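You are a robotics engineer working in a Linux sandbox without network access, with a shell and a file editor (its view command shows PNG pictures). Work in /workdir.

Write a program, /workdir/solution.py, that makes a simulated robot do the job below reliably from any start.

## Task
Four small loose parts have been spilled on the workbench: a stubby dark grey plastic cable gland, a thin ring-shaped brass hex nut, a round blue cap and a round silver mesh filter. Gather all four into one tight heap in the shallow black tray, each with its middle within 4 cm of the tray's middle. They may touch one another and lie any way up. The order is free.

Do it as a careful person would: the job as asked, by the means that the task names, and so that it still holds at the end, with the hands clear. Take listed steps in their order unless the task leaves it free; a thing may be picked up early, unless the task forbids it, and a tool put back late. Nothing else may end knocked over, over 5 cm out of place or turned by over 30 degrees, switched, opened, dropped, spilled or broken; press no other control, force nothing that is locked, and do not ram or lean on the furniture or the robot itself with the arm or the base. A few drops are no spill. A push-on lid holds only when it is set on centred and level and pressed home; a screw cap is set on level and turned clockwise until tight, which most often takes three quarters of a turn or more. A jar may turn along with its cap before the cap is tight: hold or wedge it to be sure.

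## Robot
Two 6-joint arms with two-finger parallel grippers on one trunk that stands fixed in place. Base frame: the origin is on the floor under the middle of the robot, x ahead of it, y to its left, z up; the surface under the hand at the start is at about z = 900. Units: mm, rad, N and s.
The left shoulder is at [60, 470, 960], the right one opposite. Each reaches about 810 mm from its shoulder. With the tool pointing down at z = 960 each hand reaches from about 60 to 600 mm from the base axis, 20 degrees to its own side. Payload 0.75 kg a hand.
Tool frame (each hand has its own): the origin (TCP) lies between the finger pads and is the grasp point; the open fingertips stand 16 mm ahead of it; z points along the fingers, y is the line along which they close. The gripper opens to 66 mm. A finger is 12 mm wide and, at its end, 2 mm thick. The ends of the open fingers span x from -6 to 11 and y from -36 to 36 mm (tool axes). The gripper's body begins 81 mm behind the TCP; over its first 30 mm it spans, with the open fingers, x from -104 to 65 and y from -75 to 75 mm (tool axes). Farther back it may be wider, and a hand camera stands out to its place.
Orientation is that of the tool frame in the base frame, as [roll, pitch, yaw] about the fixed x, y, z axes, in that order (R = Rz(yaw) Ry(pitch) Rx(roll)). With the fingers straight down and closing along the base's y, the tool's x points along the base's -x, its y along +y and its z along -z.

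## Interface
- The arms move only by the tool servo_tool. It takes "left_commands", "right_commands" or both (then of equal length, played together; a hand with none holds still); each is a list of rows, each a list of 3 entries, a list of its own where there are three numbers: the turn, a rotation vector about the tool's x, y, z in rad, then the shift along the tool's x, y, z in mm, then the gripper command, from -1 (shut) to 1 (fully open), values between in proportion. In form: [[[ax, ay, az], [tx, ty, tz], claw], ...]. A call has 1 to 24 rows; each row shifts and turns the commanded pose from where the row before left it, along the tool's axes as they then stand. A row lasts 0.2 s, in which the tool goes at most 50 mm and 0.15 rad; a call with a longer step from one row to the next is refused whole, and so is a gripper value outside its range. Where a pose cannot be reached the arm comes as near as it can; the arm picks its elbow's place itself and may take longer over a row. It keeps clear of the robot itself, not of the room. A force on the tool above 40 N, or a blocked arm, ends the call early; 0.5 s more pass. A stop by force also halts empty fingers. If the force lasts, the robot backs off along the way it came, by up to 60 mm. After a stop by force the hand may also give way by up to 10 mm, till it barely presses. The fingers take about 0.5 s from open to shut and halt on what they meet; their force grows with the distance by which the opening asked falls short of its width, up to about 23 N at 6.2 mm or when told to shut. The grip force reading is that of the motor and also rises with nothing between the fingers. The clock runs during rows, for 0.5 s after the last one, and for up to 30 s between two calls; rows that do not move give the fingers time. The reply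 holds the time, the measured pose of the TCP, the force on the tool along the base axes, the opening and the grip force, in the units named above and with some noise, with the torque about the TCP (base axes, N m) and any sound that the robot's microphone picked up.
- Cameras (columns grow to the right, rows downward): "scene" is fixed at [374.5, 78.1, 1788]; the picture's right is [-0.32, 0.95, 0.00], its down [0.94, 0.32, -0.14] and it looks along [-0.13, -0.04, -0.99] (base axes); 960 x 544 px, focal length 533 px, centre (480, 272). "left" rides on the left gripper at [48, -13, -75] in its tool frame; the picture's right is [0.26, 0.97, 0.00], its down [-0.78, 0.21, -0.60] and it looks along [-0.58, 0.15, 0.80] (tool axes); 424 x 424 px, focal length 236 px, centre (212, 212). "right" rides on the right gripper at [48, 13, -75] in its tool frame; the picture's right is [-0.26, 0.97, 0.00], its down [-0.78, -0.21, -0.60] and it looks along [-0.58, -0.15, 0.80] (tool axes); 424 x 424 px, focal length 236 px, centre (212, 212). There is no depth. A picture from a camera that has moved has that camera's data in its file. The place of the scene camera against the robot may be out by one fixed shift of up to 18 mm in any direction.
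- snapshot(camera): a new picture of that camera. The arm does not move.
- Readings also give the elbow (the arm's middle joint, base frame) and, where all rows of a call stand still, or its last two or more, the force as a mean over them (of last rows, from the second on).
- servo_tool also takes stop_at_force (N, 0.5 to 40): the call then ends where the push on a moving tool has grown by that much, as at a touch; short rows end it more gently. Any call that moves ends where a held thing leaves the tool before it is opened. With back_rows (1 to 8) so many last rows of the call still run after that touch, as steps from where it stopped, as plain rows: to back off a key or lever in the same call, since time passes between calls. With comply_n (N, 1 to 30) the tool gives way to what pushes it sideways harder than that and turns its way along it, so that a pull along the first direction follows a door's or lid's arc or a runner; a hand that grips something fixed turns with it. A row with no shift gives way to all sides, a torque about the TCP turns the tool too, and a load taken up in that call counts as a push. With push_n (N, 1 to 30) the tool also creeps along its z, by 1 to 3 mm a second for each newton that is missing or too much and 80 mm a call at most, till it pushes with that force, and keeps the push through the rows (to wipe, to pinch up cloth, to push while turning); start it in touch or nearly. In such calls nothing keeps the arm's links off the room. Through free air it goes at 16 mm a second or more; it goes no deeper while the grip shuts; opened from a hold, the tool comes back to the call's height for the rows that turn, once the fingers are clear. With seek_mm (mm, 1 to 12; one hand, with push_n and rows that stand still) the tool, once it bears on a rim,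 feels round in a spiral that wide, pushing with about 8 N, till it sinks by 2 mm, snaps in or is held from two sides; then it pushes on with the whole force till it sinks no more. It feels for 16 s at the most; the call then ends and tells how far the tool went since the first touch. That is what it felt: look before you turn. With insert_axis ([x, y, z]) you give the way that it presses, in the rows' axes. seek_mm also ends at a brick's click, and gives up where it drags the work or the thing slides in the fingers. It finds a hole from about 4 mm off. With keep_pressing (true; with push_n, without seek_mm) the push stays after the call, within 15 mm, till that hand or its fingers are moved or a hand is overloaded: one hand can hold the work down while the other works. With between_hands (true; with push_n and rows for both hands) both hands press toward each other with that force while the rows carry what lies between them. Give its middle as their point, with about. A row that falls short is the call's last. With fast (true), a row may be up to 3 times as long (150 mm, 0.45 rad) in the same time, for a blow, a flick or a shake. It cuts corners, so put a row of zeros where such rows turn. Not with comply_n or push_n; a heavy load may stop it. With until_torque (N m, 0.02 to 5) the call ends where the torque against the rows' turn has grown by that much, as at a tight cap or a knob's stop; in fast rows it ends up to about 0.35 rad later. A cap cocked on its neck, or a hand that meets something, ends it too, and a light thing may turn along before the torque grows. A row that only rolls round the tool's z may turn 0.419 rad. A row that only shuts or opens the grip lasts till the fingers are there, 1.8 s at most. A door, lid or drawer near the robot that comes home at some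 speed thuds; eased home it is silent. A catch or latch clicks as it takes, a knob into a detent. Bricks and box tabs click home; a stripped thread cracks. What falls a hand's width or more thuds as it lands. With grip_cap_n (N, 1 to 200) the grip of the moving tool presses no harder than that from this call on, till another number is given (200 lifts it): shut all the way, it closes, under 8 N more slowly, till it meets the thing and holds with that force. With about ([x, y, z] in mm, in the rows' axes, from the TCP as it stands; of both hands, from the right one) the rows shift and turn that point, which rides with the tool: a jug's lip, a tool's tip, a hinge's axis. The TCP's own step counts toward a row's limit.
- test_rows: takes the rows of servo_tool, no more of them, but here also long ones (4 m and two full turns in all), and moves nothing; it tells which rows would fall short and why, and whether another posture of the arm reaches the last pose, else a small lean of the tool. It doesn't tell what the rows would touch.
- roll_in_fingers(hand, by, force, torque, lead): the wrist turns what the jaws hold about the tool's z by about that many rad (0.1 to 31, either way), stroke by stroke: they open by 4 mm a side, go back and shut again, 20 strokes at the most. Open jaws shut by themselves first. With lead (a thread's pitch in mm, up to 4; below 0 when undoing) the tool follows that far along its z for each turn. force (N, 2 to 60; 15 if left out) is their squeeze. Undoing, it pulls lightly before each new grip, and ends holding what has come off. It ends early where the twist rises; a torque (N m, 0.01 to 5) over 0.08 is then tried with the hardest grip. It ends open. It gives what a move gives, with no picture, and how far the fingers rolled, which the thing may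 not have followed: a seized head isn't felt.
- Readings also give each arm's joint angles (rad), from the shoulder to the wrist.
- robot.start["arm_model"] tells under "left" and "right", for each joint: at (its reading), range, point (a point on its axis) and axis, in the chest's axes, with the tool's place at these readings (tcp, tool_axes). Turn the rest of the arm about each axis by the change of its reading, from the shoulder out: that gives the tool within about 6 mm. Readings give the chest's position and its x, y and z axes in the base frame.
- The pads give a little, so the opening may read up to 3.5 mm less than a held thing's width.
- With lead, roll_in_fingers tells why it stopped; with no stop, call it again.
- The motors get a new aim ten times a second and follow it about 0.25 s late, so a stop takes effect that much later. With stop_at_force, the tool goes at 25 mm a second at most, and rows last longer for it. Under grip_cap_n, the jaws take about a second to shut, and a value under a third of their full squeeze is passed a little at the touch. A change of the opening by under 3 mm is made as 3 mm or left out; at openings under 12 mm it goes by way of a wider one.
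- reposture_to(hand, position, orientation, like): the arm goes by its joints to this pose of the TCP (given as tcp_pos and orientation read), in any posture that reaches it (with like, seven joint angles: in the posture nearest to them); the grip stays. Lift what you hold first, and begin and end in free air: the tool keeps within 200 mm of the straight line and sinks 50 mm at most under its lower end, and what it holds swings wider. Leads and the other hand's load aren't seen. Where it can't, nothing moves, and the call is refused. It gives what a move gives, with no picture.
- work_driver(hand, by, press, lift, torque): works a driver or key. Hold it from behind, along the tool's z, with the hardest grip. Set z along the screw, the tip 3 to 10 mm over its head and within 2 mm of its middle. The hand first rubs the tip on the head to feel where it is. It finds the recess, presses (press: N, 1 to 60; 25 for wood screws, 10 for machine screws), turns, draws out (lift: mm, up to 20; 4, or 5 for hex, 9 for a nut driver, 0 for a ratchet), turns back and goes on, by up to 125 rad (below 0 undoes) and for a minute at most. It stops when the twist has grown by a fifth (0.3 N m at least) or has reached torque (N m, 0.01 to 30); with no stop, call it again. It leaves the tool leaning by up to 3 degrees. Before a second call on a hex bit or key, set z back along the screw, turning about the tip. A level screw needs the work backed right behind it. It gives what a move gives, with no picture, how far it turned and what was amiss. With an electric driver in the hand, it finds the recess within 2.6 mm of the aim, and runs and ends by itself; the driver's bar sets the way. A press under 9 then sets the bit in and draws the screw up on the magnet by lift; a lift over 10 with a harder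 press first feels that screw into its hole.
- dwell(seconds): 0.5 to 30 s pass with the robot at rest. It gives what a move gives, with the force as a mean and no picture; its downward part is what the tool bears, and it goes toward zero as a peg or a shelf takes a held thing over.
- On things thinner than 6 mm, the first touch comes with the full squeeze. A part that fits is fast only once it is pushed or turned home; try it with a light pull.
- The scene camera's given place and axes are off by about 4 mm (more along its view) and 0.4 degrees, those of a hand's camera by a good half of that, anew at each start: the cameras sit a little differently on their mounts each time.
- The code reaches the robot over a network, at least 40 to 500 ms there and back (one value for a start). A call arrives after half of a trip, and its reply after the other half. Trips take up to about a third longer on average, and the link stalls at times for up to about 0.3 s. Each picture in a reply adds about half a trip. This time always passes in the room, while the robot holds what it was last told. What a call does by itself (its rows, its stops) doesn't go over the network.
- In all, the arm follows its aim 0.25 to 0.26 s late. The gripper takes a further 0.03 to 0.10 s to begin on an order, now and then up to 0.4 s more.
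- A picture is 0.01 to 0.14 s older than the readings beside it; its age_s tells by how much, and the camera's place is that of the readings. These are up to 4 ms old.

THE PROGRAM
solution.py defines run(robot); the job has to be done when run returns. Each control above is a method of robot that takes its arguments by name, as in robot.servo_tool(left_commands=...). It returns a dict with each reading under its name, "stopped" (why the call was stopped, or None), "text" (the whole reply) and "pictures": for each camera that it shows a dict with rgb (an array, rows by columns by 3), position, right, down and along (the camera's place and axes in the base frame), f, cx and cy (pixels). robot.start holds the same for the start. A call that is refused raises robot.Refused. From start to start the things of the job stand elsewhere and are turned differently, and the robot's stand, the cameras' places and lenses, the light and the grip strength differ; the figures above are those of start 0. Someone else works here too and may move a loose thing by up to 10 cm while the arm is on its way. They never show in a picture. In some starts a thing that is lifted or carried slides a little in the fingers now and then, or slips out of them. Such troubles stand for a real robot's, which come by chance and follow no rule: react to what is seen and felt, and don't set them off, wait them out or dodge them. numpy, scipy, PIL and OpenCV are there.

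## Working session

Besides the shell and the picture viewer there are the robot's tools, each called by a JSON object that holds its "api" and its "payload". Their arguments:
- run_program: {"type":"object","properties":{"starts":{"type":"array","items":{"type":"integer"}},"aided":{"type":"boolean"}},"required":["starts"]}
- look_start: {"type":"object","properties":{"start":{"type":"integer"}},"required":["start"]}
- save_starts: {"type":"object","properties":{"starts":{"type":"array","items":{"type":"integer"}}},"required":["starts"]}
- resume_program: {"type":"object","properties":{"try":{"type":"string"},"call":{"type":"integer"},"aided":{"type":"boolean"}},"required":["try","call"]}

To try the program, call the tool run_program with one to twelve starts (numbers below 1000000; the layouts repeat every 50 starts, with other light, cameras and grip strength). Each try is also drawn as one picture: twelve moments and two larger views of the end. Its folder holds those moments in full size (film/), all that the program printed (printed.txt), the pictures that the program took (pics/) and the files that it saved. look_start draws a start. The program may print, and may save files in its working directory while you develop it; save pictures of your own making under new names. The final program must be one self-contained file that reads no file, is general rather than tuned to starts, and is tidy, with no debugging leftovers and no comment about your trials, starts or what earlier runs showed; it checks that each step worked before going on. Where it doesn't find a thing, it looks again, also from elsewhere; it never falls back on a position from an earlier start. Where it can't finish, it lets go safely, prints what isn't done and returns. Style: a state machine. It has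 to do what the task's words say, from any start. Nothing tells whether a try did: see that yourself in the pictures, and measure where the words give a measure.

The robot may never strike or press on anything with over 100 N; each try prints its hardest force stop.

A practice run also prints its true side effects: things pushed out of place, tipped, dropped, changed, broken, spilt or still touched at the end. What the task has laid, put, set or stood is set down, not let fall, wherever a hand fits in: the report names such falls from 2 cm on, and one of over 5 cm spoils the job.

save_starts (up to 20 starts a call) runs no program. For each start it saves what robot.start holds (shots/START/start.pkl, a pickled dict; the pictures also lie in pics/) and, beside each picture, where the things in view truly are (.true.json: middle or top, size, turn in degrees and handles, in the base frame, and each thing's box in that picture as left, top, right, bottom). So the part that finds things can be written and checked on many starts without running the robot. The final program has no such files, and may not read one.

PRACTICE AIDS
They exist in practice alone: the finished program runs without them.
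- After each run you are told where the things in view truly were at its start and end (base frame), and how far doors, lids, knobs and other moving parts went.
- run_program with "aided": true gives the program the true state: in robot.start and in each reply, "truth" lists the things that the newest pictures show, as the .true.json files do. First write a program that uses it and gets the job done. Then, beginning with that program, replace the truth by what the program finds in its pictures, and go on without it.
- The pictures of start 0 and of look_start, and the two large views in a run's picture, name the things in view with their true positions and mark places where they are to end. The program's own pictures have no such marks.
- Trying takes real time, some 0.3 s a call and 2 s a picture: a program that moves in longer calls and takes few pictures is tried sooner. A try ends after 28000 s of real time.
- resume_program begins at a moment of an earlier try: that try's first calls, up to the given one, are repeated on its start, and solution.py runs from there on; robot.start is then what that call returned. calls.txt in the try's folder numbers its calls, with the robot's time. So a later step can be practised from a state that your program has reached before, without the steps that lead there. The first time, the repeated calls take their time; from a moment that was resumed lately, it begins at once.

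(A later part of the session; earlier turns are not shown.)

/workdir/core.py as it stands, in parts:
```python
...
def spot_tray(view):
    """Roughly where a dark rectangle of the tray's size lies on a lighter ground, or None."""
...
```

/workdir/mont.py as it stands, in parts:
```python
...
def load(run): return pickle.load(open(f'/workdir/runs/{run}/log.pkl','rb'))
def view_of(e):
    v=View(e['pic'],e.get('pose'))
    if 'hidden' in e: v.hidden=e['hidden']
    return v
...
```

```bash
cd /workdir && sed -n 336,722p core.py
```

```text
    if kind.colour == "dark":
        mask = mask & ~plan.polygon(tray.corners(2.5))
    sightings = []
    for box, blob in blobs(plan, mask, 0.5 * kind.radius):
        around = grown(blob, 9 / plan.step) & ~grown(blob, 3 / plan.step) & plan.seen[box]
        inner = ~grown(~blob, 3 / plan.step)
        if not around.any() or not inner.any():
            continue
        white, mat = (plan.mask[name][box][around].mean() for name in ("white", "mat"))
        xy, corner, doubt = fit_outline(kind, plan.xy[box][blob], plan.view.pose[0], plan.z)
        doubt += 2.0 * (1 - white) + 3.0 * max(0.0, 1 - white - mat)
        if kind.colour == "dark":
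            doubt += shine_doubt(kind, plan.grey[box][inner])
            doubt += 30 * (plan.mask["brass"] | plan.mask["blue"])[box][blob].mean()
        else:
            filled = mask[box][~grown(~blob, 7 / plan.step)].mean() if kind is NUT else 1 - mask[box][inner].mean()
            doubt += 6 * max(0.0, filled - 0.25)
        if doubt < 6:
            sightings.append(Part(kind, xy, plan.z, corner, doubt))
    return sorted(sightings, key=lambda part: part.doubt)


def edge_points(kind, corner, place, eye, z):
    """Where the edges of a part standing at place show on the plane z, and their normals."""
    hull = cv2.convexHull(np.float32(on_plane(body_points(kind, corner) + place, eye, z)))[:, 0]
    loops = [hull] + [on_plane(np.c_[radius * unit(np.arange(24) * np.pi / 12), np.full(24, height)] + place, eye, z)
                      for radius, height in kind.circles]
    points, normals = [], []
    for loop in loops:
        sides = np.roll(loop, -1, axis=0) - loop
        ends = np.cumsum(np.linalg.norm(sides, axis=1))
        along = np.arange(0.5, ends[-1], 1.5)
        side = np.searchsorted(ends, along)
        tangent = sides[side] / np.linalg.norm(sides[side], axis=1, keepdims=True)
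        points.append(loop[side] + sides[side] - tangent * (ends[side] - along)[:, None])
        normals.append(tangent[:, ::-1] * [1, -1])
    return np.vstack(points), np.vstack(normals)


def match_edges(view, part, reach):
    """The place within reach of the part's where its edges best meet those of a close view, and how clear they are."""
    plan = Plan(view, part.xy - 70, part.xy + 70, 0.5, part.z)
    soft = cv2.GaussianBlur(np.sqrt(plan.colour), (0, 0), 0.6 / plan.step)
    slopes = np.stack(np.gradient(soft, plan.step, axis=(0, 1)), -1) * ~grown(~plan.seen, 4)[..., None, None]
    xy, corner, corners = part.xy, 0.0, np.radians(np.arange(0, 60, 6) if part.kind.hexagonal else [0])
    for span, stride in ((reach, 1.0), (2.0, 0.5)):
        shifts = np.stack(np.mgrid[-span:span + 0.1:stride, -span:span + 0.1:stride], -1).reshape(-1, 2)
        scores = []
        for corner in corners:
            points, normals = edge_points(part.kind, corner, np.r_[xy, part.z], view.pose[0], part.z)
            index = np.clip(np.round((points + shifts[:, None] - plan.low) / plan.step).astype(int), 0, len(soft) - 1)
            slope = slopes[index[..., 0], index[..., 1]]
            across = np.linalg.norm((slope * normals[:, None]).sum(axis=-1), axis=-1)
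            astray = np.linalg.norm((slope * (normals[:, ::-1] * [1, -1])[:, None]).sum(axis=-1), axis=-1)
            scores.append(np.sqrt(np.maximum(across - astray, 0)).mean(axis=1))
        best = np.unravel_index(np.argmax(scores), np.shape(scores))
        xy, corner = xy + shifts[best[1]], corners[best[0]]
    return Part(part.kind, xy, part.z, corner, part.doubt), np.max(scores)


def shine_doubt(kind, grey):
    """The filter's cone gleams; the gland, dark like the filter's washer, does not."""
    shine = np.percentile(grey, 90)
    return 15 * max(0.0, 0.75 - shine if kind is FILTER else shine - 0.6)


def find_in_tray(plan, kind, tray):
    """Everything in the tray that looks like this kind, likeliest first."""
    inside, eye, floor_z = (tray.outside(plan.xy) < -2) & plan.seen, plan.view.pose[0], plan.z + TRAY_FLOOR
    guesses = []
    if kind.colour != "dark":
        for box, blob in blobs(plan, plan.mask[kind.colour] & inside, 0.5 * kind.radius):
            xy, _, doubt = fit_outline(kind, plan.xy[box][blob], eye, plan.z)
            guesses.append((xy, doubt / 2))
    elif inside.any():
        free = ~grown(plan.mask["brass"] | plan.mask["blue"], 2 / plan.step) & ~grown(~inside, 3 / plan.step)
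        grey = np.where(free, plan.grey, np.median(plan.grey[inside]))
        floor = cv2.medianBlur(np.uint8(np.clip(grey, 0, 1) * 255), 2 * int(22 / plan.step) + 1) / 255
        spots = cv2.GaussianBlur(np.clip(grey - floor, 0, 0.25) * free, (0, 0), 4 / plan.step)
        for xy in plan.xy[(spots > 0.025) & (spots == cv2.dilate(spots, disc(12 / plan.step)))]:
            doubt = 0.5 + shine_doubt(kind, grey[np.linalg.norm(plan.xy - xy, axis=2) < 7])
            guesses.append((on_plane(np.r_[xy, plan.z], eye, floor_z + 0.7 * kind.height), doubt))
    sightings = []
    for xy, doubt in guesses:
        part, clarity = match_edges(plan.view, Part(kind, xy, floor_z, 0.0, doubt), 7)
        part.doubt += 40 * max(0.0, 0.22 - clarity)
        sightings.append(part)
    return sorted(sightings, key=lambda part: part.doubt)


def find_parts(plan, tray, decoys):
    """The likeliest reading of a plan in which no two kinds claim the same thing; and the places left unclaimed."""
    options = []
    for kind in KINDS:
        loose = [part for part in find_loose(plan, kind, tray)
                 if all(np.linalg.norm(part.xy - xy) > 6 for xy in decoys)]
        options.append(loose[:3] + find_in_tray(plan, kind, tray)[:2] + [None])

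    def doubt(choice):
        found = [part for part in choice if part]
        clash = any(np.linalg.norm(a.xy - b.xy) < 8 and a.kind.colour == b.kind.colour
                    for a, b in combinations(found, 2))
        return sum(part.doubt if part else 4.5 for part in choice) + 100 * clash
    parts = {part.kind: part for part in min(product(*options), key=doubt) if part}
    return parts, [other.xy for sightings in options for other in sightings[:-1]
                   if all(np.linalg.norm(other.xy - part.xy) > 30 for part in parts.values())]


class Room:
    """How much free space the fingers have at each place, among the parts, the rim and other things."""

    def __init__(self, plan, tray, parts):
        self.plan, self.tray, self.parts = plan, tray, parts
        clutter = plan.seen & ~plan.mask["white"] & ~plan.mask["mat"] & ~plan.polygon(tray.corners(5))
        for part in parts.values():
            clutter &= ~grown(plan.polygon(body_points(part.kind, part.corner) + np.r_[part.xy, part.z]), 6)
        clutter = cv2.morphologyEx(clutter.astype(np.uint8), cv2.MORPH_OPEN, disc(3))
        self.to_clutter = ndimage.distance_transform_edt(clutter == 0) * plan.step

    def at(self, xy, ignoring):
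        gaps = [self.plan.sample(self.to_clutter, xy), np.abs(self.tray.outside(xy) + 1.5) - 1.5]
        gaps += [np.linalg.norm(xy - part.xy, axis=-1) - part.kind.radius
                 for part in self.parts.values() if part.kind is not ignoring]
        return np.min(gaps, axis=0)


# ---------------------------------------------------------------- an arm

class Trouble(Exception):
    """A step did not work; the job goes on from a fresh look."""


def rows_through(poses):
    """Servo rows, each a turn and a shift, that lead from the first pose through the others."""
    rows = []
    for (a, a_tool), (b, b_tool) in zip(poses, poses[1:]):
        swing = turn_of(a_tool.T @ b_tool)
        count = int(max(np.linalg.norm(b - a) / 48, np.linalg.norm(swing) / 0.14)) + 1
        rows += [np.r_[swing, (a_tool @ turn(swing * k / count)).T @ (b - a)] / count for k in range(count)]
    return rows + [np.zeros(6)]


class Arm:
    """One arm, moved in corrected base-frame poses.

    Its readings are taken to be off by six joint offsets and a shift, which looks at the tray measure.
    """

    def __init__(self, robot, side):
        self.robot, self.side = robot, side
        start, model = robot.start, robot.start["arm_model"][side]
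        chest, chest_axes = np.array(start["chest position"]), np.array(start["chest axes"]).T
        self.home_q = np.array(model["at"])[JOINTS]
        self.pivots = np.array(model["point"])[JOINTS] @ chest_axes.T + chest
        self.axes = np.array(model["axis"])[JOINTS] @ chest_axes.T
        self.axes /= np.linalg.norm(self.axes, axis=1, keepdims=True)
        self.limits = np.array(model["range"])[JOINTS]
        self.home_tcp = chest_axes @ model["tcp"] + chest
        self.home_axes = Rotation.from_matrix(chest_axes @ np.array(model["tool_axes"]).T).as_matrix()
        self.shoulder = self.pivots[1]
        self.mirror = 1.0 if side == "right" else -1.0
        self.opening = FULL_OPENING
        self.slack = np.zeros(6)    # each joint's side of its friction band, -1 to 1
        self.read(start)
        self.aim = self.q
        position, axes = camera_pose(start["pictures"][side])
        tcp, tool, _ = self.forward(self.q)
        self.stated_mount = tool.T @ (position - tcp)
        self.mount, self.mount_axes = self.stated_mount, tool.T @ axes
        self.mount_weight = np.eye(3) / 2.5 ** 2
        self.forget_calibration()

    # ---- kinematics

    def forward(self, q):
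        """TCP, tool axes and Jacobian at these joint angles."""
        rotation, shift, axes, pivots = np.eye(3), np.zeros(3), [], []
        for axis, pivot, step in zip(self.axes, self.pivots, turn(self.axes * (q - self.home_q)[:, None])):
            axes.append(rotation @ axis)
            pivots.append(rotation @ pivot + shift)
            shift = shift + rotation @ (pivot - step @ pivot)
            rotation = rotation @ step
        tcp = rotation @ self.home_tcp + shift
        return tcp, rotation @ self.home_axes, np.hstack([np.cross(axes, tcp - np.array(pivots)), axes]).T

    def solve(self, tcp, tool, q):
        for _ in range(40):
            at, axes, jacobian = self.forward(q)
            step = np.linalg.lstsq(jacobian, np.r_[tcp - at, turn_of(tool @ axes.T)], rcond=None)[0]
            size = np.abs(step).max()
            q = q + step * min(1.0, 0.25 / (size + 1e-12))
            if size < 1e-5:
                return q
        raise Trouble(f"the {self.side} arm cannot reach {np.round(tcp)}")

    def pose(self):
        tcp, tool, _ = self.forward(self.q + self.error[:6])
        return tcp + self.error[6:], tool

    def tip_z(self):
        tcp, tool = self.pose()
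        return tcp[2] + (fingertips(self.width) @ tool[2]).min()

    def stretch(self, tcp, tool):
        return np.linalg.norm(tcp - WRIST_TO_TCP * tool[:, 2] - self.shoulder, axis=-1)

    def within_reach(self, tcp, tool):
        """The same pose, drawn in towards the shoulder as far as the arm needs."""
        wrist = tcp - WRIST_TO_TCP * tool[:, 2] - self.shoulder
        excess = np.linalg.norm(wrist[:2]) - np.sqrt(MAX_STRETCH ** 2 - wrist[2] ** 2)
        return tcp - np.r_[unit(bearing(wrist)), 0] * max(excess, 0.0)

    def heading_to(self, xy):
        return bearing(xy - self.shoulder[:2])

    def lean_needed(self, xy, heading=None):
        """The least lean with which the hand works at xy."""
        leans = np.radians(np.arange(0, 60, 2))
        ahead = np.r_[unit(self.heading_to(xy) if heading is None else heading), 0.0]
        fingers = np.outer(np.sin(leans), ahead) - np.outer(np.cos(leans), UP)
        wrist = np.r_[xy, BENCH_Z + CARRY_HEIGHT] + GRIP_POINT[0] * ahead - (WRIST_TO_TCP + FINGERTIP) * fingers
        return min(leans[np.linalg.norm(wrist - self.shoulder, axis=1) <= MAX_STRETCH], default=np.pi / 2)

    # ---- moving

    def read(self, reply):
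        self.width = reply[self.side + "_gripper_width"]
        self.load = reply[self.side + "_ft_force"][2]
        tool = Rotation.from_euler("xyz", reply[self.side + "_orientation"]).as_matrix()
        self.q = self.solve(np.array(reply[self.side + "_tcp_pos"]), tool,
                            np.array(reply[self.side + "_joint angles"])[JOINTS])

    def command_for(self, q, slack):
        """The pose to ask for so that friction leaves the joints at q."""
        radius = np.linalg.norm((self.forward(q)[0] - self.shoulder)[:2])
        forwards = np.array([0.15, 0.45, 0.7, 0.15, 0.1, 0.15])
        backwards = np.array([-0.15, 0.6 - 0.0046 * radius, -0.2, -0.15, -0.4, -0.15])
        lead = np.radians(backwards + (forwards - backwards) * (slack + 1) / 2)
        return self.forward(q + lead)[:2]

    def send(self, rows, **options):
        claw = self.opening / FULL_OPENING * 2 - 1
        for first in range(0, len(rows), 24):
            commands = [[[float(v) for v in row[:3]], [float(v) for v in row[3:]], float(claw)]
                        for row in rows[first:first + 24]]
            reply = self.robot.servo_tool(**{self.side + "_commands": commands}, **options)
            self.read(reply)
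            if reply["stopped"]:
                self.aim = self.q
                raise Trouble(reply["stopped"])

    def move(self, *poses, step=30.0, pressing=False):
        """Go straight through the poses, by step mm a row."""
        q, slack = self.aim, self.slack
        tcp, tool, _ = self.forward(q + self.error[:6])
        tcp = tcp + self.error[6:]
        commands = [self.command_for(q, slack)]
        for goal, goal_tool in poses:
            swing = turn_of(tool.T @ goal_tool)
            count = int(max(np.linalg.norm(goal - tcp) / step, np.linalg.norm(swing) / 0.1)) + 1
            for share in np.arange(1, count + 1) / count:
                ahead = self.solve(tcp + share * (goal - tcp) - self.error[6:], tool @ turn(swing * share),
                                   q + self.error[:6]) - self.error[:6]
                if np.any(ahead < self.limits[:, 0]) or np.any(ahead > self.limits[:, 1]):
                    raise Trouble(f"a joint of the {self.side} arm would pass its stop")
                taken_up = np.clip(slack + (ahead - q) / 0.001, -1, 1)
                if np.abs(taken_up - slack)[1:3].max() > 1:
                    commands.append(self.command_for(q, taken_up))
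                q, slack = ahead, taken_up
                commands.append(self.command_for(q, slack))
            tcp, tool = goal, goal_tool
        self.slack = slack
        self.send(rows_through(commands))
        self.aim = q if pressing else self.q

    def ease_off(self):
        """Stop pressing on what the hand touches, without lifting it."""
        commands = [self.command_for(self.aim, self.slack), self.command_for(self.q, 0.0)]
        self.slack = np.zeros(6)
        self.send(rows_through(commands))
        self.aim = self.q

    def settle(self, tcp, tool, step=15.0, tolerance=1.5):
        """Move, then work off what the joints' friction leaves over."""
        goal = tcp
        for _ in range(3):
            self.move((goal, tool), step=step)
            miss = self.pose()[0] - tcp
            if np.linalg.norm(miss[:2]) < tolerance and abs(miss[2]) < 5:
                return
            goal = tcp + UP * np.clip(miss[2], 0, 3)
        if np.linalg.norm(miss) > 15:
            raise Trouble(f"the {self.side} arm does not get to its place")

    def set_grip(self, opening, **options):
        self.opening = min(opening, FULL_OPENING)
        self.send([np.zeros(6)] * 2, **options)

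    def touch_down(self, tcp, tool, enough=-np.inf):
        """Sink towards a pose that should be in touch, till the hand stops following or is low enough.

        Returns how far above that pose it has come to rest.
        """
        stride = np.clip(np.linalg.norm((tcp - self.shoulder)[:2]) / 130, 2.5, 4.0)
        height, load, short_steps = self.pose()[0][2] - tcp[2], max(self.load, 6.0), 0
        for goal in np.arange(min(height - stride, 5.0), -20.0, -stride):
            self.move((tcp + UP * goal, tool), step=4.5, pressing=True)
            before, height = height, self.pose()[0][2] - tcp[2]
            short_steps = short_steps + 1 if before - height < 0.45 * stride else 0
            pressing = height - goal > 5 or self.load > load + 9
            if height < enough or short_steps >= 2 or (short_steps and pressing):
                self.ease_off()
                return height
        raise Trouble("nothing was felt under the hand")

    def rise(self, z):
        """Go straight up till the fingertips are at least this high."""
        tcp, tool = self.pose()
        if self.tip_z() < z:
            self.move((self.within_reach(tcp + UP * (z - self.tip_z()), tool), tool), step=10.0)

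    def travel(self, tcp, tool):
        """Go to a pose by way of free air over everything on the bench."""
        self.rise(BENCH_Z + 45)
        here, here_tool = self.pose()
        z = max(min(TRAVEL_Z, max(here[2], tcp[2]) + 0.3 * np.linalg.norm(tcp - here)), tcp[2])
        self.move((self.within_reach(np.r_[here[:2], max(z, here[2])], here_tool), here_tool),
                  (self.within_reach(np.r_[tcp[:2], z], tool), tool), (tcp, tool))

    def park(self):
        heading = -self.mirror * np.radians(45)
        tcp = np.r_[self.shoulder[:2] + 290 * unit(heading), TRAVEL_Z]
        if np.linalg.norm(self.pose()[0] - tcp) > 60:
            self.rise(BENCH_Z + 45)
            self.opening = FULL_OPENING
            self.travel(tcp, hand_axes(0.0, 0.0))

    # ---- seeing

    def finger_edges(self, opening):
        """For each finger, the tool-frame corners of the outline that the hand camera sees."""
        for side in (-1, 1):
            back = (16.2, 8.0, -12.0) if side == self.mirror else (15.3, 8.3, -12.0)
            corners = np.array([back, (9.0, -0.5, 16.0), (-1.0, -0.5, 16.0), (-12.8, 2.6, -17.0)])
            yield side, (corners + [0, opening / 2, 0]) * [1, side, 1]

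    def fit_mount(self, view):
        """Refine the camera's place on the hand from where it sees the open fingers."""
        points, tangents, inward = [], [], []
        for _, corners in self.finger_edges(FULL_OPENING):
            for a, b, count in zip(corners, corners[1:], (14, 6, 14)):
                for share in np.linspace(0.15, 0.85, count):
                    points.append(a + (b - a) * share)
                    tangents.append((b - a) / 30)
                    inward.append((corners.mean(axis=0) - points[-1]) / 30)
        prior, mount = np.linalg.cholesky(self.mount_weight).T, self.mount
        for reach in (10, 4, 2):
            misses, found = view.find_edges(np.array(points), np.array(tangents), np.array(inward),
                                            (mount, self.mount_axes), reach)
            fit = least_squares(lambda m: np.r_[misses((m, self.mount_axes)), prior @ (m - self.mount)],
                                mount, loss="soft_l1", f_scale=0.5)
            mount = fit.x
        good = found.copy()
        good[found] = np.abs(fit.fun[:-3]) < 1
        if good.reshape(2, -1).sum(axis=1).min() >= 12 and np.linalg.norm(mount - self.stated_mount) < 12:
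            self.mount = mount
            self.mount_weight = 0.5 * self.mount_weight + fit.jac[:-3].T @ fit.jac[:-3] + np.eye(3) * 0.08

    def camera(self, tcp, tool):
        return tcp + tool @ self.mount, tool @ self.mount_axes

    def look(self):
        view = View(self.robot.snapshot(camera=self.side)["pictures"][self.side])
        if self.width > FULL_OPENING - 1:
            self.fit_mount(view)
        hidden = np.zeros(view.hidden.shape, np.uint8)
        for _, corners in self.finger_edges(self.width):
            back, near, far, inner = view.project(corners, (self.mount, self.mount_axes))
            outline = np.array([near + 8 * (back - near), near, far, far + 8 * (inner - far)])
            cv2.fillConvexPoly(hidden, np.round(outline).astype(np.int32), 1)
        view.hidden = grown(hidden, 3)
        view.pose = self.camera(*self.pose())
        return view

    # ---- calibration

    def forget_calibration(self):
```

{"api": "run_program", "payload": {"starts": [6,4,27,5,19,21,25,26], "aided": true}}

```text
start 6: the program ran to its end; ended at 240 s after 115 calls; force stops 0; side effects: none; picture: runs/008_start6/film.png
truly, at the start (base frame, mm): brass back nut middle [420.0, 205.0, 903.0], turned -89.0 degrees; antistatic tray top [471.0, -70.0, 902.0], turned -90.0 degrees; cable gland middle [381.0, 163.0, 910.0], turned -18.0 degrees; thread cap middle [353.0, -181.0, 905.0], turned -48.0 degrees; mesh filter middle [406.0, -208.0, 905.0], turned -50.0 degrees; antistatic tray middle [471.0, -70.0, 906.0], turned -90.0 degrees; flash button middle [577.0, -343.0, 943.0], slid to -0.0 (shut 0.0, open 2.0); programmer lid middle [649.0, -300.0, 959.0], turned to -0.0 degrees (shut 0.0, open 105.0); board programmer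 middle [635.0, -300.0, 927.0], turned -90.0 degrees; display lens middle [628.0, 62.0, 904.0], turned 145.0 degrees
truly, at the end (base frame, mm): brass back nut middle [456.0, -93.0, 905.0], turned -91.0 degrees; antistatic tray top [473.0, -71.0, 902.0], turned -90.0 degrees; cable gland middle [502.0, -68.0, 912.0], turned -31.0 degrees; thread cap middle [460.0, -56.0, 908.0], turned -45.0 degrees; mesh filter middle [492.0, -93.0, 907.0], turned -43.0 degrees; bench scale tare button middle [569.0, -785.0, 919.0], slid to -0.0 (shut 0.0, open 2.0); red vent tap middle [622.0, -542.0, 953.0], turned to 90.0 degrees (shut 0.0, open 90.0); top stock drawer middle [499.0, -820.0, 779.0], slid to 0.0 (shut 0.0, open 475.0); bench scale middle [655.0, -730.0, 909.0], turned -90.0 degrees; air proof tester middle [630.0, -500.0, 942.0], turned -90.0 degrees; brass port plug middle [666.0, -534.0, 960.0], turned -90.0 degrees
truly, parts that move: flash button slides from 0 (shut) to 2 (open) mm: -0 at the start, -0 to -0 on the way, -0 at the end; programmer lid turns from 0 (shut) to 105 (open) degrees: -0 at the start, -0 to -0 on the way, -0 at the end; red vent tap turns from 0 (shut) to 90 (open) degrees: 90 at the start, 90 to 90 on the way, 90 at the end; hand pump plunger slides from 0 (shut) to 35 (open) mm: -0 at the start, -0 to -0 on the way, -0 at the end; right double base unit door turns from 0 (shut) to 108 (open) degrees: 0 at the start, 0 to 0 on the way, 0 at the end; bench scale tare button slides from 0 (shut) to 2 (open) mm: -0 at the start, -0 to -0 on the way, -0 at the end; top stock drawer slides from 0 (shut) to 475 (open) mm: 0 at the start, 0 to 0 on the way, 0 at the end
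All four parts are in the heap.

start 4: the program ran to its end; ended at 248 s after 147 calls; force stops 0; side effects: none; picture: runs/008_start4/film.png
truly, at the start (base frame, mm): brass back nut middle [429.0, 375.0, 903.0], turned 27.0 degrees; antistatic tray top [357.0, 206.0, 902.0], turned 78.0 degrees; cable gland middle [311.0, 360.0, 910.0], turned 1.0 degrees; thread cap middle [311.0, -76.0, 905.0], turned 73.0 degrees; mesh filter middle [327.0, -172.0, 905.0], turned -15.0 degrees; antistatic tray middle [357.0, 206.0, 906.0], turned 78.0 degrees; display lens middle [628.0, 212.0, 904.0], turned 145.0 degrees; white probe lead middle [694.0, 336.0, 905.0]; flash button middle [577.0, -193.0, 943.0], slid to -0.0 (shut 0.0, open 2.0); grey printed turbine body middle [731.0, 293.0, 921.0], turned 97.0 degrees; circuit board middle [721.0, 225.0, 906.0], turned 0.0 degrees; brass check valve middle [705.0, 500.0, 925.0], turned 96.0 degrees; printed meter cover middle [665.0, 573.0, 928.0], turned 2.0 degrees; programmer lid middle [650.0, -150.0, 959.0], turned to -0.0 degrees (shut 0.0, open 105.0); board programmer middle [635.0, -150.0, 927.0], turned -90.0 degrees; four-pin plug middle [767.0, 152.0, 905.0], turned 20.0 degrees
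truly, at the end (base frame, mm): brass back nut middle [344.0, 187.0, 905.0], turned -2.0 degrees; antistatic tray top [360.0, 206.0, 902.0], turned 78.0 degrees; cable gland middle [375.0, 228.0, 912.0], turned -9.0 degrees; thread cap middle [336.0, 221.0, 907.0], turned 100.0 degrees; mesh filter middle [381.0, 192.0, 907.0], turned 17.0 degrees; bench scale tare button middle [569.0, -635.0, 919.0], slid to -0.0 (shut 0.0, open 2.0); top stock drawer middle [499.0, -670.0, 779.0], slid to 0.0 (shut 0.0, open 475.0); measuring jug middle [640.0, -850.0, 977.0], turned -90.0 degrees; bench scale middle [655.0, -580.0, 909.0], turned -90.0 degrees; printed meter cover middle [665.0, 573.0, 928.0], turned 2.0 degrees
truly, parts that move: flash button slides from 0 (shut) to 2 (open) mm: -0 at the start, -0 to -0 on the way, -0 at the end; programmer lid turns from 0 (shut) to 105 (open) degrees: -0 at the start, -0 to -0 on the way, -0 at the end; blue rig tap lever turns from 0 (shut) to 90 (open) degrees: 0 at the start, 0 to 0 on the way, 0 at the end; hand pump plunger slides from 0 (shut) to 35 (open) mm: -0 at the start, -0 to -0 on the way, -0 at the end; red vent tap turns from 0 (shut) to 90 (open) degrees: 90 at the start, 90 to 90 on the way, 90 at the end; right double base unit door turns from 0 (shut) to 108 (open) degrees: 0 at the start, 0 to 0 on the way, 0 at the end; left double base unit door turns from 0 (shut) to 108 (open) degrees: 0 at the start, 0 to 0 on the way, 0 at the end; bench scale tare button slides from 0 (shut) to 2 (open) mm: -0 at the start, -0 to -0 on the way, -0 at the end
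All four parts are in the heap.

start 27: the program ran to its end; ended at 347 s after 155 calls; force stops 0; side effects: none; picture: runs/008_start27/film.png
truly, at the start (base frame, mm): brass back nut middle [562.0, 283.0, 903.0], turned -163.0 degrees; antistatic tray top [389.0, 156.0, 902.0], turned -55.0 degrees; cable gland middle [410.0, 375.0, 910.0], turned 173.0 degrees; thread cap middle [468.0, -27.0, 905.0], turned 127.0 degrees; mesh filter middle [396.0, -140.0, 905.0], turned -35.0 degrees; antistatic tray middle [389.0, 156.0, 906.0], turned -55.0 degrees; flash button middle [627.0, -193.0, 943.0], slid to -0.0 (shut 0.0, open 2.0); board programmer middle [685.0, -150.0, 927.0], turned -90.0 degrees; programmer lid middle [699.0, -150.0, 959.0], turned to -0.0 degrees (shut 0.0, open 105.0)
truly, at the end (base frame, mm): brass back nut middle [379.0, 134.0, 905.0], turned 152.0 degrees; antistatic tray top [392.0, 154.0, 902.0], turned -55.0 degrees; cable gland middle [408.0, 176.0, 912.0], turned -176.0 degrees; thread cap middle [374.0, 170.0, 907.0], turned 136.0 degrees; mesh filter middle [396.0, -140.0, 905.0], turned -35.0 degrees; bench scale tare button middle [619.0, -635.0, 919.0], slid to -0.0 (shut 0.0, open 2.0); top stock drawer middle [549.0, -670.0, 779.0], slid to 0.0 (shut 0.0, open 475.0)
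truly, parts that move: flash button slides from 0 (shut) to 2 (open) mm: -0 at the start, -0 to -0 on the way, -0 at the end; programmer lid turns from 0 (shut) to 105 (open) degrees: -0 at the start, -0 to -0 on the way, -0 at the end; top stock drawer slides from 0 (shut) to 475 (open) mm: 0 at the start, 0 to 0 on the way, 0 at the end; hand pump plunger slides from 0 (shut) to 35 (open) mm: -0 at the start, -0 to -0 on the way, -0 at the end; red vent tap turns from 0 (shut) to 90 (open) degrees: 90 at the start, 90 to 90 on the way, 90 at the end; right double base unit door turns from 0 (shut) to 108 (open) degrees: 0 at the start, 0 to 0 on the way, 0 at the end; left double base unit door turns from 0 (shut) to 108 (open) degrees: 0 at the start, 0 to 0 on the way, 0 at the end; bench scale tare button slides from 0 (shut) to 2 (open) mm: -0 at the start, -0 to -0 on the way, -0 at the end
Trouble: the right hand does not see the tray where it was
Trouble: the right hand does not see the tray where it was
Trouble: the right hand does not see the tray where it was
Trouble: the right hand does not see the tray where it was
Trouble: the right hand does not see the tray where it was
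Trouble: the right hand does not see the tray where it was
Trouble: the right hand does not see the tray where it was
Trouble: the right hand does not see the tray where it was
Not in the heap: mesh filter

start 5: the program ran to its end; ended at 243 s after 143 calls; force stops 0; side effects: none; picture: runs/008_start5/film.png
truly, at the start (base frame, mm): brass back nut middle [407.0, 284.0, 903.0], turned 34.0 degrees; antistatic tray top [477.0, 96.0, 902.0], turned 2.0 degrees; cable gland middle [473.0, 258.0, 910.0], turned 50.0 degrees; thread cap middle [372.0, -116.0, 905.0], turned 170.0 degrees; mesh filter middle [431.0, -87.0, 905.0], turned 166.0 degrees; antistatic tray middle [477.0, 96.0, 906.0], turned 2.0 degrees; display lens middle [678.0, 162.0, 904.0], turned 145.0 degrees; flash button middle [627.0, -243.0, 943.0], slid to -0.0 (shut 0.0, open 2.0); white probe lead middle [744.0, 286.0, 905.0]
truly, at the end (base frame, mm): brass back nut middle [465.0, 75.0, 905.0], turned 46.0 degrees; antistatic tray top [480.0, 95.0, 902.0], turned 2.0 degrees; cable gland middle [495.0, 112.0, 912.0], turned 51.0 degrees; thread cap middle [457.0, 116.0, 907.0], turned -170.0 degrees; mesh filter middle [499.0, 76.0, 907.0], turned -165.0 degrees; bench scale tare button middle [619.0, -685.0, 919.0], slid to -0.0 (shut 0.0, open 2.0); top stock drawer middle [549.0, -720.0, 779.0], slid to 0.0 (shut 0.0, open 475.0)
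truly, parts that move: flash button slides from 0 (shut) to 2 (open) mm: -0 at the start, -0 to -0 on the way, -0 at the end; bench scale tare button slides from 0 (shut) to 2 (open) mm: -0 at the start, -0 to -0 on the way, -0 at the end; top stock drawer slides from 0 (shut) to 475 (open) mm: 0 at the start, 0 to 0 on the way, 0 at the end; programmer lid turns from 0 (shut) to 105 (open) degrees: -0 at the start, -0 to -0 on the way, -0 at the end; hand pump plunger slides from 0 (shut) to 35 (open) mm: -0 at the start, -0 to -0 on the way, -0 at the end; right double base unit door turns from 0 (shut) to 108 (open) degrees: 0 at the start, 0 to 0 on the way, 0 at the end; red vent tap turns from 0 (shut) to 90 (open) degrees: 90 at the start, 90 to 90 on the way, 90 at the end
All four parts are in the heap.

start 19: the program ran to its end; ended at 220 s after 115 calls; force stops 0; side effects: none; picture: runs/008_start19/film.png
truly, at the start (base frame, mm): brass back nut middle [507.0, 325.0, 903.0], turned -38.0 degrees; antistatic tray top [439.0, 137.0, 902.0], turned 172.0 degrees; cable gland middle [497.0, 257.0, 910.0], turned -83.0 degrees; thread cap middle [400.0, -85.0, 905.0], turned -30.0 degrees; mesh filter middle [473.0, -14.0, 905.0], turned -24.0 degrees; antistatic tray middle [439.0, 137.0, 906.0], turned 172.0 degrees; display lens middle [628.0, 212.0, 904.0], turned 145.0 degrees; white probe lead middle [694.0, 336.0, 905.0]; flash button middle [577.0, -193.0, 943.0], slid to -0.0 (shut 0.0, open 2.0); probe lead plug middle [699.0, 265.0, 905.0], turned 176.0 degrees; grey printed turbine body middle [731.0, 293.0, 921.0], turned 97.0 degrees; circuit board middle [721.0, 225.0, 906.0], turned 0.0 degrees; programmer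 lid middle [650.0, -150.0, 959.0], turned to -0.0 degrees (shut 0.0, open 105.0); board programmer middle [635.0, -150.0, 927.0], turned -90.0 degrees; brass check valve middle [705.0, 500.0, 925.0], turned 96.0 degrees; printed meter cover middle [665.0, 573.0, 928.0], turned 2.0 degrees
truly, at the end (base frame, mm): brass back nut middle [424.0, 113.0, 905.0], turned -59.0 degrees; antistatic tray top [442.0, 135.0, 902.0], turned 172.0 degrees; cable gland middle [458.0, 156.0, 912.0], turned -106.0 degrees; thread cap middle [416.0, 149.0, 907.0], turned -6.0 degrees; mesh filter middle [458.0, 121.0, 907.0], turned -15.0 degrees; bench scale tare button middle [569.0, -635.0, 919.0], slid to -0.0 (shut 0.0, open 2.0); top stock drawer middle [499.0, -670.0, 779.0], slid to 0.0 (shut 0.0, open 475.0); measuring jug middle [640.0, -850.0, 977.0], turned -90.0 degrees; bench scale middle [655.0, -580.0, 909.0], turned -90.0 degrees; printed meter cover middle [665.0, 573.0, 928.0], turned 2.0 degrees
truly, parts that move: flash button slides from 0 (shut) to 2 (open) mm: -0 at the start, -0 to -0 on the way, -0 at the end; programmer lid turns from 0 (shut) to 105 (open) degrees: -0 at the start, -0 to -0 on the way, -0 at the end; hand pump plunger slides from 0 (shut) to 35 (open) mm: -0 at the start, -0 to -0 on the way, -0 at the end; red vent tap turns from 0 (shut) to 90 (open) degrees: 90 at the start, 90 to 90 on the way, 90 at the end; blue rig tap lever turns from 0 (shut) to 90 (open) degrees: 0 at the start, 0 to 0 on the way, 0 at the end; right double base unit door turns from 0 (shut) to 108 (open) degrees: 0 at the start, 0 to 0 on the way, 0 at the end; meter power button slides from 0 (shut) to 1 (open) mm: -0 at the start, -0 to -0 on the way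, -0 at the end; bench scale tare button slides from 0 (shut) to 2 (open) mm: -0 at the start, -0 to -0 on the way, -0 at the end
All four parts are in the heap.

start 21: the program ran to its end; ended at 221 s after 118 calls; force stops 0; side effects: none; picture: runs/008_start21/film.png
truly, at the start (base frame, mm): brass back nut middle [434.0, 58.0, 903.0], turned -17.0 degrees; antistatic tray top [465.0, -101.0, 902.0], turned -91.0 degrees; cable gland middle [352.0, 22.0, 910.0], turned -92.0 degrees; thread cap middle [305.0, -218.0, 905.0], turned 100.0 degrees; mesh filter middle [313.0, -171.0, 905.0], turned -148.0 degrees; antistatic tray middle [465.0, -101.0, 906.0], turned -91.0 degrees; flash button middle [577.0, -293.0, 943.0], slid to -0.0 (shut 0.0, open 2.0); programmer lid middle [650.0, -250.0, 959.0], turned to -0.0 degrees (shut 0.0, open 105.0); board programmer middle [635.0, -250.0, 927.0], turned -90.0 degrees; display lens middle [628.0, 112.0, 904.0], turned 145.0 degrees; hand pump plunger middle [666.0, -410.0, 1022.0], slid to -0.0 (shut 0.0, open 35.0)
truly, at the end (base frame, mm): brass back nut middle [448.0, -120.0, 905.0], turned -49.0 degrees; antistatic tray top [471.0, -103.0, 902.0], turned -90.0 degrees; cable gland middle [486.0, -80.0, 912.0], turned -143.0 degrees; thread cap middle [457.0, -82.0, 907.0], turned 112.0 degrees; mesh filter middle [488.0, -122.0, 907.0], turned -158.0 degrees; bench scale tare button middle [569.0, -735.0, 919.0], slid to -0.0 (shut 0.0, open 2.0); top stock drawer middle [499.0, -770.0, 779.0], slid to 0.0 (shut 0.0, open 475.0); red vent tap middle [622.0, -492.0, 953.0], turned to 90.0 degrees (shut 0.0, open 90.0); bench scale middle [655.0, -680.0, 909.0], turned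 -90.0 degrees
truly, parts that move: flash button slides from 0 (shut) to 2 (open) mm: -0 at the start, -0 to -0 on the way, -0 at the end; programmer lid turns from 0 (shut) to 105 (open) degrees: -0 at the start, -0 to -0 on the way, -0 at the end; hand pump plunger slides from 0 (shut) to 35 (open) mm: -0 at the start, -0 to -0 on the way, -0 at the end; bench scale tare button slides from 0 (shut) to 2 (open) mm: -0 at the start, -0 to -0 on the way, -0 at the end; red vent tap turns from 0 (shut) to 90 (open) degrees: 90 at the start, 90 to 90 on the way, 90 at the end; right double base unit door turns from 0 (shut) to 108 (open) degrees: 0 at the start, 0 to 0 on the way, 0 at the end; top stock drawer slides from 0 (shut) to 475 (open) mm: 0 at the start, 0 to 0 on the way, 0 at the end
All four parts are in the heap.

start 25: the program ran to its end; ended at 214 s after 126 calls; force stops 0; side effects: none; picture: runs/008_start25/film.png
truly, at the start (base frame, mm): brass back nut middle [546.0, 175.0, 903.0], turned 170.0 degrees; antistatic tray top [520.0, 31.0, 902.0], turned 92.0 degrees; cable gland middle [404.0, 127.0, 910.0], turned -148.0 degrees; thread cap middle [417.0, -103.0, 905.0], turned -38.0 degrees; mesh filter middle [417.0, -163.0, 905.0], turned 56.0 degrees; antistatic tray middle [520.0, 31.0, 906.0], turned 92.0 degrees; failed resin print middle [627.0, 914.0, 917.0], turned -65.0 degrees; flash button middle [627.0, -293.0, 943.0], slid to -0.0 (shut 0.0, open 2.0)
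truly, at the end (base frame, mm): brass back nut middle [504.0, 7.0, 905.0], turned 139.0 degrees; antistatic tray top [521.0, 29.0, 902.0], turned 91.0 degrees; cable gland middle [540.0, 47.0, 912.0], turned -101.0 degrees; thread cap middle [508.0, 53.0, 907.0], turned -28.0 degrees; mesh filter middle [546.0, 17.0, 907.0], turned 60.0 degrees; bench scale tare button middle [619.0, -735.0, 919.0], slid to -0.0 (shut 0.0, open 2.0); top stock drawer middle [549.0, -770.0, 779.0], slid to 0.0 (shut 0.0, open 475.0)
truly, parts that move: flash button slides from 0 (shut) to 2 (open) mm: -0 at the start, -0 to -0 on the way, -0 at the end; top stock drawer slides from 0 (shut) to 475 (open) mm: 0 at the start, 0 to 0 on the way, 0 at the end; programmer lid turns from 0 (shut) to 105 (open) degrees: -0 at the start, -0 to -0 on the way, -0 at the end; hand pump plunger slides from 0 (shut) to 35 (open) mm: -0 at the start, -0 to -0 on the way, -0 at the end; red vent tap turns from 0 (shut) to 90 (open) degrees: 90 at the start, 90 to 90 on the way, 90 at the end; right double base unit door turns from 0 (shut) to 108 (open) degrees: 0 at the start, 0 to 0 on the way, 0 at the end; bench scale tare button slides from 0 (shut) to 2 (open) mm: -0 at the start, -0 to -0 on the way, -0 at the end
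All four parts are in the heap.

start 26: the program ran to its end; ended at 228 s after 119 calls; force stops 0; side effects: none; picture: runs/008_start26/film.png
truly, at the start (base frame, mm): brass back nut middle [439.0, 391.0, 903.0], turned -126.0 degrees; antistatic tray top [340.0, 146.0, 902.0], turned 109.0 degrees; cable gland middle [413.0, 333.0, 910.0], turned 85.0 degrees; thread cap middle [321.0, 1.0, 905.0], turned -125.0 degrees; mesh filter middle [379.0, -41.0, 905.0], turned -148.0 degrees; antistatic tray middle [340.0, 146.0, 906.0], turned 109.0 degrees; flash button middle [577.0, -193.0, 943.0], slid to -0.0 (shut 0.0, open 2.0); programmer lid middle [649.0, -150.0, 959.0], turned to -0.0 degrees (shut 0.0, open 105.0); board programmer middle [635.0, -150.0, 927.0], turned -90.0 degrees; display lens middle [628.0, 212.0, 904.0], turned 145.0 degrees
truly, at the end (base frame, mm): brass back nut middle [328.0, 124.0, 905.0], turned 151.0 degrees; antistatic tray top [341.0, 145.0, 902.0], turned 109.0 degrees; cable gland middle [363.0, 161.0, 912.0], turned 8.0 degrees; thread cap middle [321.0, 160.0, 907.0], turned -117.0 degrees; mesh filter middle [363.0, 135.0, 907.0], turned -137.0 degrees; bench scale tare button middle [569.0, -635.0, 919.0], slid to -0.0 (shut 0.0, open 2.0); top stock drawer middle [499.0, -670.0, 779.0], slid to 0.0 (shut 0.0, open 475.0); bench scale middle [655.0, -580.0, 909.0], turned -90.0 degrees; measuring jug middle [640.0, -850.0, 977.0], turned -90.0 degrees
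truly, parts that move: flash button slides from 0 (shut) to 2 (open) mm: -0 at the start, -0 to -0 on the way, -0 at the end; programmer lid turns from 0 (shut) to 105 (open) degrees: -0 at the start, -0 to -0 on the way, -0 at the end; right double base unit door turns from 0 (shut) to 108 (open) degrees: 0 at the start, 0 to 0 on the way, 0 at the end; hand pump plunger slides from 0 (shut) to 35 (open) mm: -0 at the start, -0 to -0 on the way, -0 at the end; red vent tap turns from 0 (shut) to 90 (open) degrees: 90 at the start, 90 to 90 on the way, 90 at the end; bench scale tare button slides from 0 (shut) to 2 (open) mm: -0 at the start, -0 to -0 on the way, -0 at the end; top stock drawer slides from 0 (shut) to 475 (open) mm: 0 at the start, 0 to 0 on the way, 0 at the end
All four parts are in the heap.
```

```bash
cd /workdir && grep -E "SURVEY|CHOOSE|!!|calib" runs/008_start27/dev.txt | cut -c1-220; cat mont.py; cat t_ov.py
```

```text
SURVEY 4 t12 tray [383.0, 158.0] cap[79.0, -185.0]/201:0.8 filter[6.0, -299.0]/299:0.5 nut[175.0, 129.0]/217:1.3 gland[21.0, 222.0]/223:1.1 ERR [0.0, -2.0] [-1.0, -3.0] [2.0, 2.0] [0.0, 3.0] 
CHOOSE 4 t12 blue cap left pick lean 26 goal [-21.0, 15.0] lean 0 
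  calib 6 left True [0.5, -0.2, -0.0, -1.1, 1.0, -1.4] [-2.7, -0.2, 1.6] mount [-2.9, 2.8, 8.1]
  calib 8 left True [0.8, -0.1, 0.2, -1.1, 0.5, -1.1] [-3.1, 2.4, 3.1] mount [-2.9, 2.8, 8.1]
SURVEY 36 t69 tray [385.0, 156.0] cap[-23.0, 17.0]/29:0.6 filter[4.0, -298.0]/298:0.5 nut[172.0, 130.0]/216:1.3 gland[19.0, 223.0]/224:1.1 ERR [-2.0, 1.0] [-1.0, -4.0] [1.0, 1.0] [0.0, 2.0] 
CHOOSE 36 t69 mesh filter right pick lean 0 goal [-19.0, -176.0] lean 2 
  calib 39 right False [0.0, 0.0, 0.0, 0.0, 0.0, 0.0] [0.0, 0.0, 0.0] mount [-2.9, -1.3, 3.1]
  calib 41 right False [0.0, 0.0, 0.0, 0.0, 0.0, 0.0] [0.0, 0.0, 0.0] mount [-2.9, -1.4, 3.4]
CALIBRATE 41 t82  !! the right hand does not see the tray where it was
SURVEY 44 t91 tray [385.0, 156.0] cap[-23.0, 17.0]/29:0.6 filter[4.0, -298.0]/298:0.5 nut[172.0, 130.0]/216:1.3 gland[19.0, 223.0]/224:1.1 ERR [-2.0, 1.0] [-1.0, -4.0] [1.0, 1.0] [0.0, 2.0] 
CHOOSE 44 t91 mesh filter right pick lean 0 goal [-19.0, -176.0] lean 2 
  calib 47 right False [0.0, 0.0, 0.0, 0.0, 0.0, 0.0] [0.0, 0.0, 0.0] mount [-2.9, -1.3, 3.3]
  calib 49 right False [0.0, 0.0, 0.0, 0.0, 0.0, 0.0] [0.0, 0.0, 0.0] mount [-2.9, -1.4, 3.4]
CALIBRATE 49 t105  !! the right hand does not see the tray where it was
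SURVEY 52 t114 tray [385.0, 156.0] cap[-23.0, 17.0]/29:0.6 filter[4.0, -298.0]/298:0.5 nut[172.0, 130.0]/216:1.3 gland[19.0, 223.0]/224:1.1 ERR [-2.0, 1.0] [-1.0, -4.0] [1.0, 1.0] [0.0, 2.0] 
CHOOSE 52 t114 brass nut left pick lean 0 goal [-15.0, -21.0] lean 0 
SURVEY 79 t162 tray [385.0, 156.0] cap[-23.0, 17.0]/29:0.6 filter[4.0, -298.0]/298:0.5 nut[-14.0, -19.0]/24:0.4 gland[19.0, 223.0]/224:1.1 ERR [-2.0, 1.0] [-1.0, -4.0] [-1.0, -0.0] [0.0, 2.0] 
CHOOSE 79 t162 cable gland left pick lean 0 goal [15.0, 21.0] lean 0 
SURVEY 107 t210 tray [385.0, 156.0] cap[-19.0, 17.0]/26:0.6 filter[4.0, -297.0]/297:0.5 nut[-13.0, -19.0]/24:0.4 gland[17.0, 22.0]/27:0.5 ERR [-1.0, 1.0] [-0.0, -3.0] [-0.0, 1.0] [1.0, -0.0] 
CHOOSE 107 t210 mesh filter right pick lean 0 goal [-19.0, -176.0] lean 2 
  calib 110 right False [0.0, 0.0, 0.0, 0.0, 0.0, 0.0] [0.0, 0.0, 0.0] mount [-2.9, -1.3, 3.3]
  calib 112 right False [0.0, 0.0, 0.0, 0.0, 0.0, 0.0] [0.0, 0.0, 0.0] mount [-2.9, -1.4, 3.4]
CALIBRATE 112 t224  !! the right hand does not see the tray where it was
SURVEY 115 t233 tray [385.0, 156.0] cap[-19.0, 17.0]/26:0.6 filter[4.0, -297.0]/297:0.6 nut[-13.0, -19.0]/24:0.4 gland[17.0, 22.0]/27:0.5 ERR [-1.0, 1.0] [-0.0, -3.0] [-0.0, 1.0] [1.0, -0.0] 
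CHOOSE 115 t233 mesh filter right pick lean 0 goal [-19.0, -176.0] lean 2 
  calib 118 right False [0.0, 0.0, 0.0, 0.0, 0.0, 0.0] [0.0, 0.0, 0.0] mount [-2.9, -1.3, 3.3]
  calib 120 right False [0.0, 0.0, 0.0, 0.0, 0.0, 0.0] [0.0, 0.0, 0.0] mount [-2.9, -1.4, 3.4]
CALIBRATE 120 t247  !! the right hand does not see the tray where it was
SURVEY 123 t256 tray [385.0, 156.0] cap[-19.0, 17.0]/26:0.6 filter[4.0, -297.0]/297:0.5 nut[-13.0, -19.0]/24:0.4 gland[17.0, 22.0]/27:0.5 ERR [-1.0, 1.0] [-0.0, -3.0] [-0.0, 1.0] [1.0, -0.0] 
CHOOSE 123 t256 mesh filter right pick lean 0 goal [-19.0, -176.0] lean 2 
  calib 126 right False [0.0, 0.0, 0.0, 0.0, 0.0, 0.0] [0.0, 0.0, 0.0] mount [-2.9, -1.3, 3.3]
  calib 128 right False [0.0, 0.0, 0.0, 0.0, 0.0, 0.0] [0.0, 0.0, 0.0] mount [-2.9, -1.4, 3.3]
CALIBRATE 128 t270  !! the right hand does not see the tray where it was
SURVEY 131 t278 tray [385.0, 156.0] cap[-19.0, 17.0]/26:0.6 filter[4.0, -297.0]/297:0.5 nut[-13.0, -19.0]/24:0.4 gland[17.0, 22.0]/27:0.5 ERR [-1.0, 1.0] [-0.0, -3.0] [-0.0, 1.0] [1.0, -0.0] 
CHOOSE 131 t278 mesh filter right pick lean 0 goal [-19.0, -176.0] lean 2 
  calib 134 right False [0.0, 0.0, 0.0, 0.0, 0.0, 0.0] [0.0, 0.0, 0.0] mount [-2.9, -1.3, 3.3]
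  calib 136 right False [0.0, 0.0, 0.0, 0.0, 0.0, 0.0] [0.0, 0.0, 0.0] mount [-2.9, -1.4, 3.4]
CALIBRATE 136 t292  !! the right hand does not see the tray where it was
SURVEY 139 t301 tray [385.0, 156.0] cap[-19.0, 17.0]/26:0.6 filter[4.0, -297.0]/297:0.5 nut[-13.0, -19.0]/24:0.4 gland[17.0, 22.0]/27:0.5 ERR [-1.0, 1.0] [-0.0, -3.0] [-0.0, 1.0] [1.0, -0.0] 
CHOOSE 139 t301 mesh filter right pick lean 0 goal [-19.0, -176.0] lean 2 
  calib 142 right False [0.0, 0.0, 0.0, 0.0, 0.0, 0.0] [0.0, 0.0, 0.0] mount [-2.9, -1.3, 3.3]
  calib 144 right False [0.0, 0.0, 0.0, 0.0, 0.0, 0.0] [0.0, 0.0, 0.0] mount [-2.9, -1.4, 3.4]
CALIBRATE 144 t315  !! the right hand does not see the tray where it was
SURVEY 147 t324 tray [385.0, 156.0] cap[-19.0, 17.0]/26:0.6 filter[4.0, -297.0]/297:0.5 nut[-13.0, -19.0]/23:0.4 gland[17.0, 22.0]/27:0.5 ERR [-1.0, 1.0] [-0.0, -3.0] [-0.0, 1.0] [1.0, -0.0] 
CHOOSE 147 t324 mesh filter right pick lean 0 goal [-19.0, -176.0] lean 2 
  calib 150 right False [0.0, 0.0, 0.0, 0.0, 0.0, 0.0] [0.0, 0.0, 0.0] mount [-2.9, -1.3, 3.3]
  calib 152 right False [0.0, 0.0, 0.0, 0.0, 0.0, 0.0] [0.0, 0.0, 0.0] mount [-2.9, -1.4, 3.4]
CALIBRATE 152 t337  !! the right hand does not see the tray where it was
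SURVEY 155 t346 tray [385.0, 156.0] cap[-19.0, 17.0]/26:0.6 filter[4.0, -297.0]/297:0.5 nut[-13.0, -19.0]/23:0.4 gland[17.0, 22.0]/27:0.5 ERR [-1.0, 1.0] [-0.0, -3.0] [-0.0, 1.0] [1.0, -0.0] 
CHOOSE 155 t346  
import sys,pickle,numpy as np,cv2
from core import *
def mont(ims,cols,out):
    h=max(i.shape[0] for i in ims); w=max(i.shape[1] for i in ims)
    rows=(len(ims)+cols-1)//cols
    M=np.zeros((rows*h,cols*w,3),np.uint8)
    for k,i in enumerate(ims): M[k//cols*h:k//cols*h+i.shape[0],k%cols*w:k%cols*w+i.shape[1]]=i
    cv2.imwrite(out,M[...,::-1])
def lab(im,t):
    im=np.ascontiguousarray(im); cv2.putText(im,str(t),(3,14),0,0.5,(255,0,0),1); return im
def load(run): return pickle.load(open(f'/workdir/runs/{run}/log.pkl','rb'))
def view_of(e):
    v=View(e['pic'],e.get('pose'))
    if 'hidden' in e: v.hidden=e['hidden']
    return v
if __name__=='__main__':
    L={e['n']:e for e in load(sys.argv[1])}
    mont([lab(np.array(L[int(n)]['pic']['rgb'])[...,:3],n) for n in sys.argv[2:]],4,'/workdir/pics/m.png')
import sys
from mont import *
import core
run_=sys.argv[1]; ims=[]
L={e['n']:e for e in load(run_)}
for n in map(int,sys.argv[2:]):
    e=L[n]; v=view_of(e); tray=Tray(**e['tray']); ap=spot_tray(v); print(ap,tray)
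    rgb=np.ascontiguousarray(np.array(e['pic']['rgb'])[...,:3]); im=cv2.resize(rgb[:230],None,fx=2,fy=2)
    if ap:
      pos,ax=v.pose; prior=np.diag(1/np.r_[12,12,6,.05,.05,.05]); tcp=e['hand'][0]
      cam=lambda c:(tcp+c[:3]+turn(c[3:])@(pos-tcp),turn(c[3:])@ax)
      change=np.r_[tray.xy-ap.xy,np.zeros(4)]
      for reach in (24,12,6,3,3):
        o=tray.outline(cam(change)[0])
        if reach==24:
            for p in v.project(o[0],cam(change)): cv2.circle(im,tuple(np.int32(p*2+.5)),2,(255,255,0),-1)
        misses,found=v.find_edges(*o,cam(change),reach)
        fit=least_squares(lambda c:np.r_[2*misses(cam(c)),prior@c],change,loss='soft_l1',f_scale=reach/3,x_scale=[1,1,1,.01,.01,.01]); change=fit.x
        print(reach,change[:3].round(1),np.degrees(change[3:]).round(1),found.reshape(4,-1).sum(1),np.percentile(abs(fit.fun[:-6])/2,[50,90]).round(2))
      for p,f in zip(v.project(o[0],cam(change)),found): cv2.circle(im,tuple(np.int32(p*2+.5)),2,(255,0,0) if f else (0,0,255),-1)
    ims.append(lab(im,n))
mont(ims,2,'pics/m.png')
```

```bash
cd /workdir && python3 mont.py 008_start27 6 8 39 41 && python3 - <<'E'
from mont import *
L={e['n']:e for e in load('008_start27')}
for n in (39,41):
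    e=L[n]; v=view_of(e); print(spot_tray(v), e['tray'], e['hand'][0], np.median(np.array(e['pic']['rgb'])))
E
```

```text
None {'xy': array([384.6692395 , 156.34773882]), 'yaw': np.float64(2.1796599159257664)} [ 361.2   33.5 1056.7] 122.0
None {'xy': array([384.6692395 , 156.34773882]), 'yaw': np.float64(2.1796599159257664)} [ 284.6   42.9 1044.2] 136.0
```

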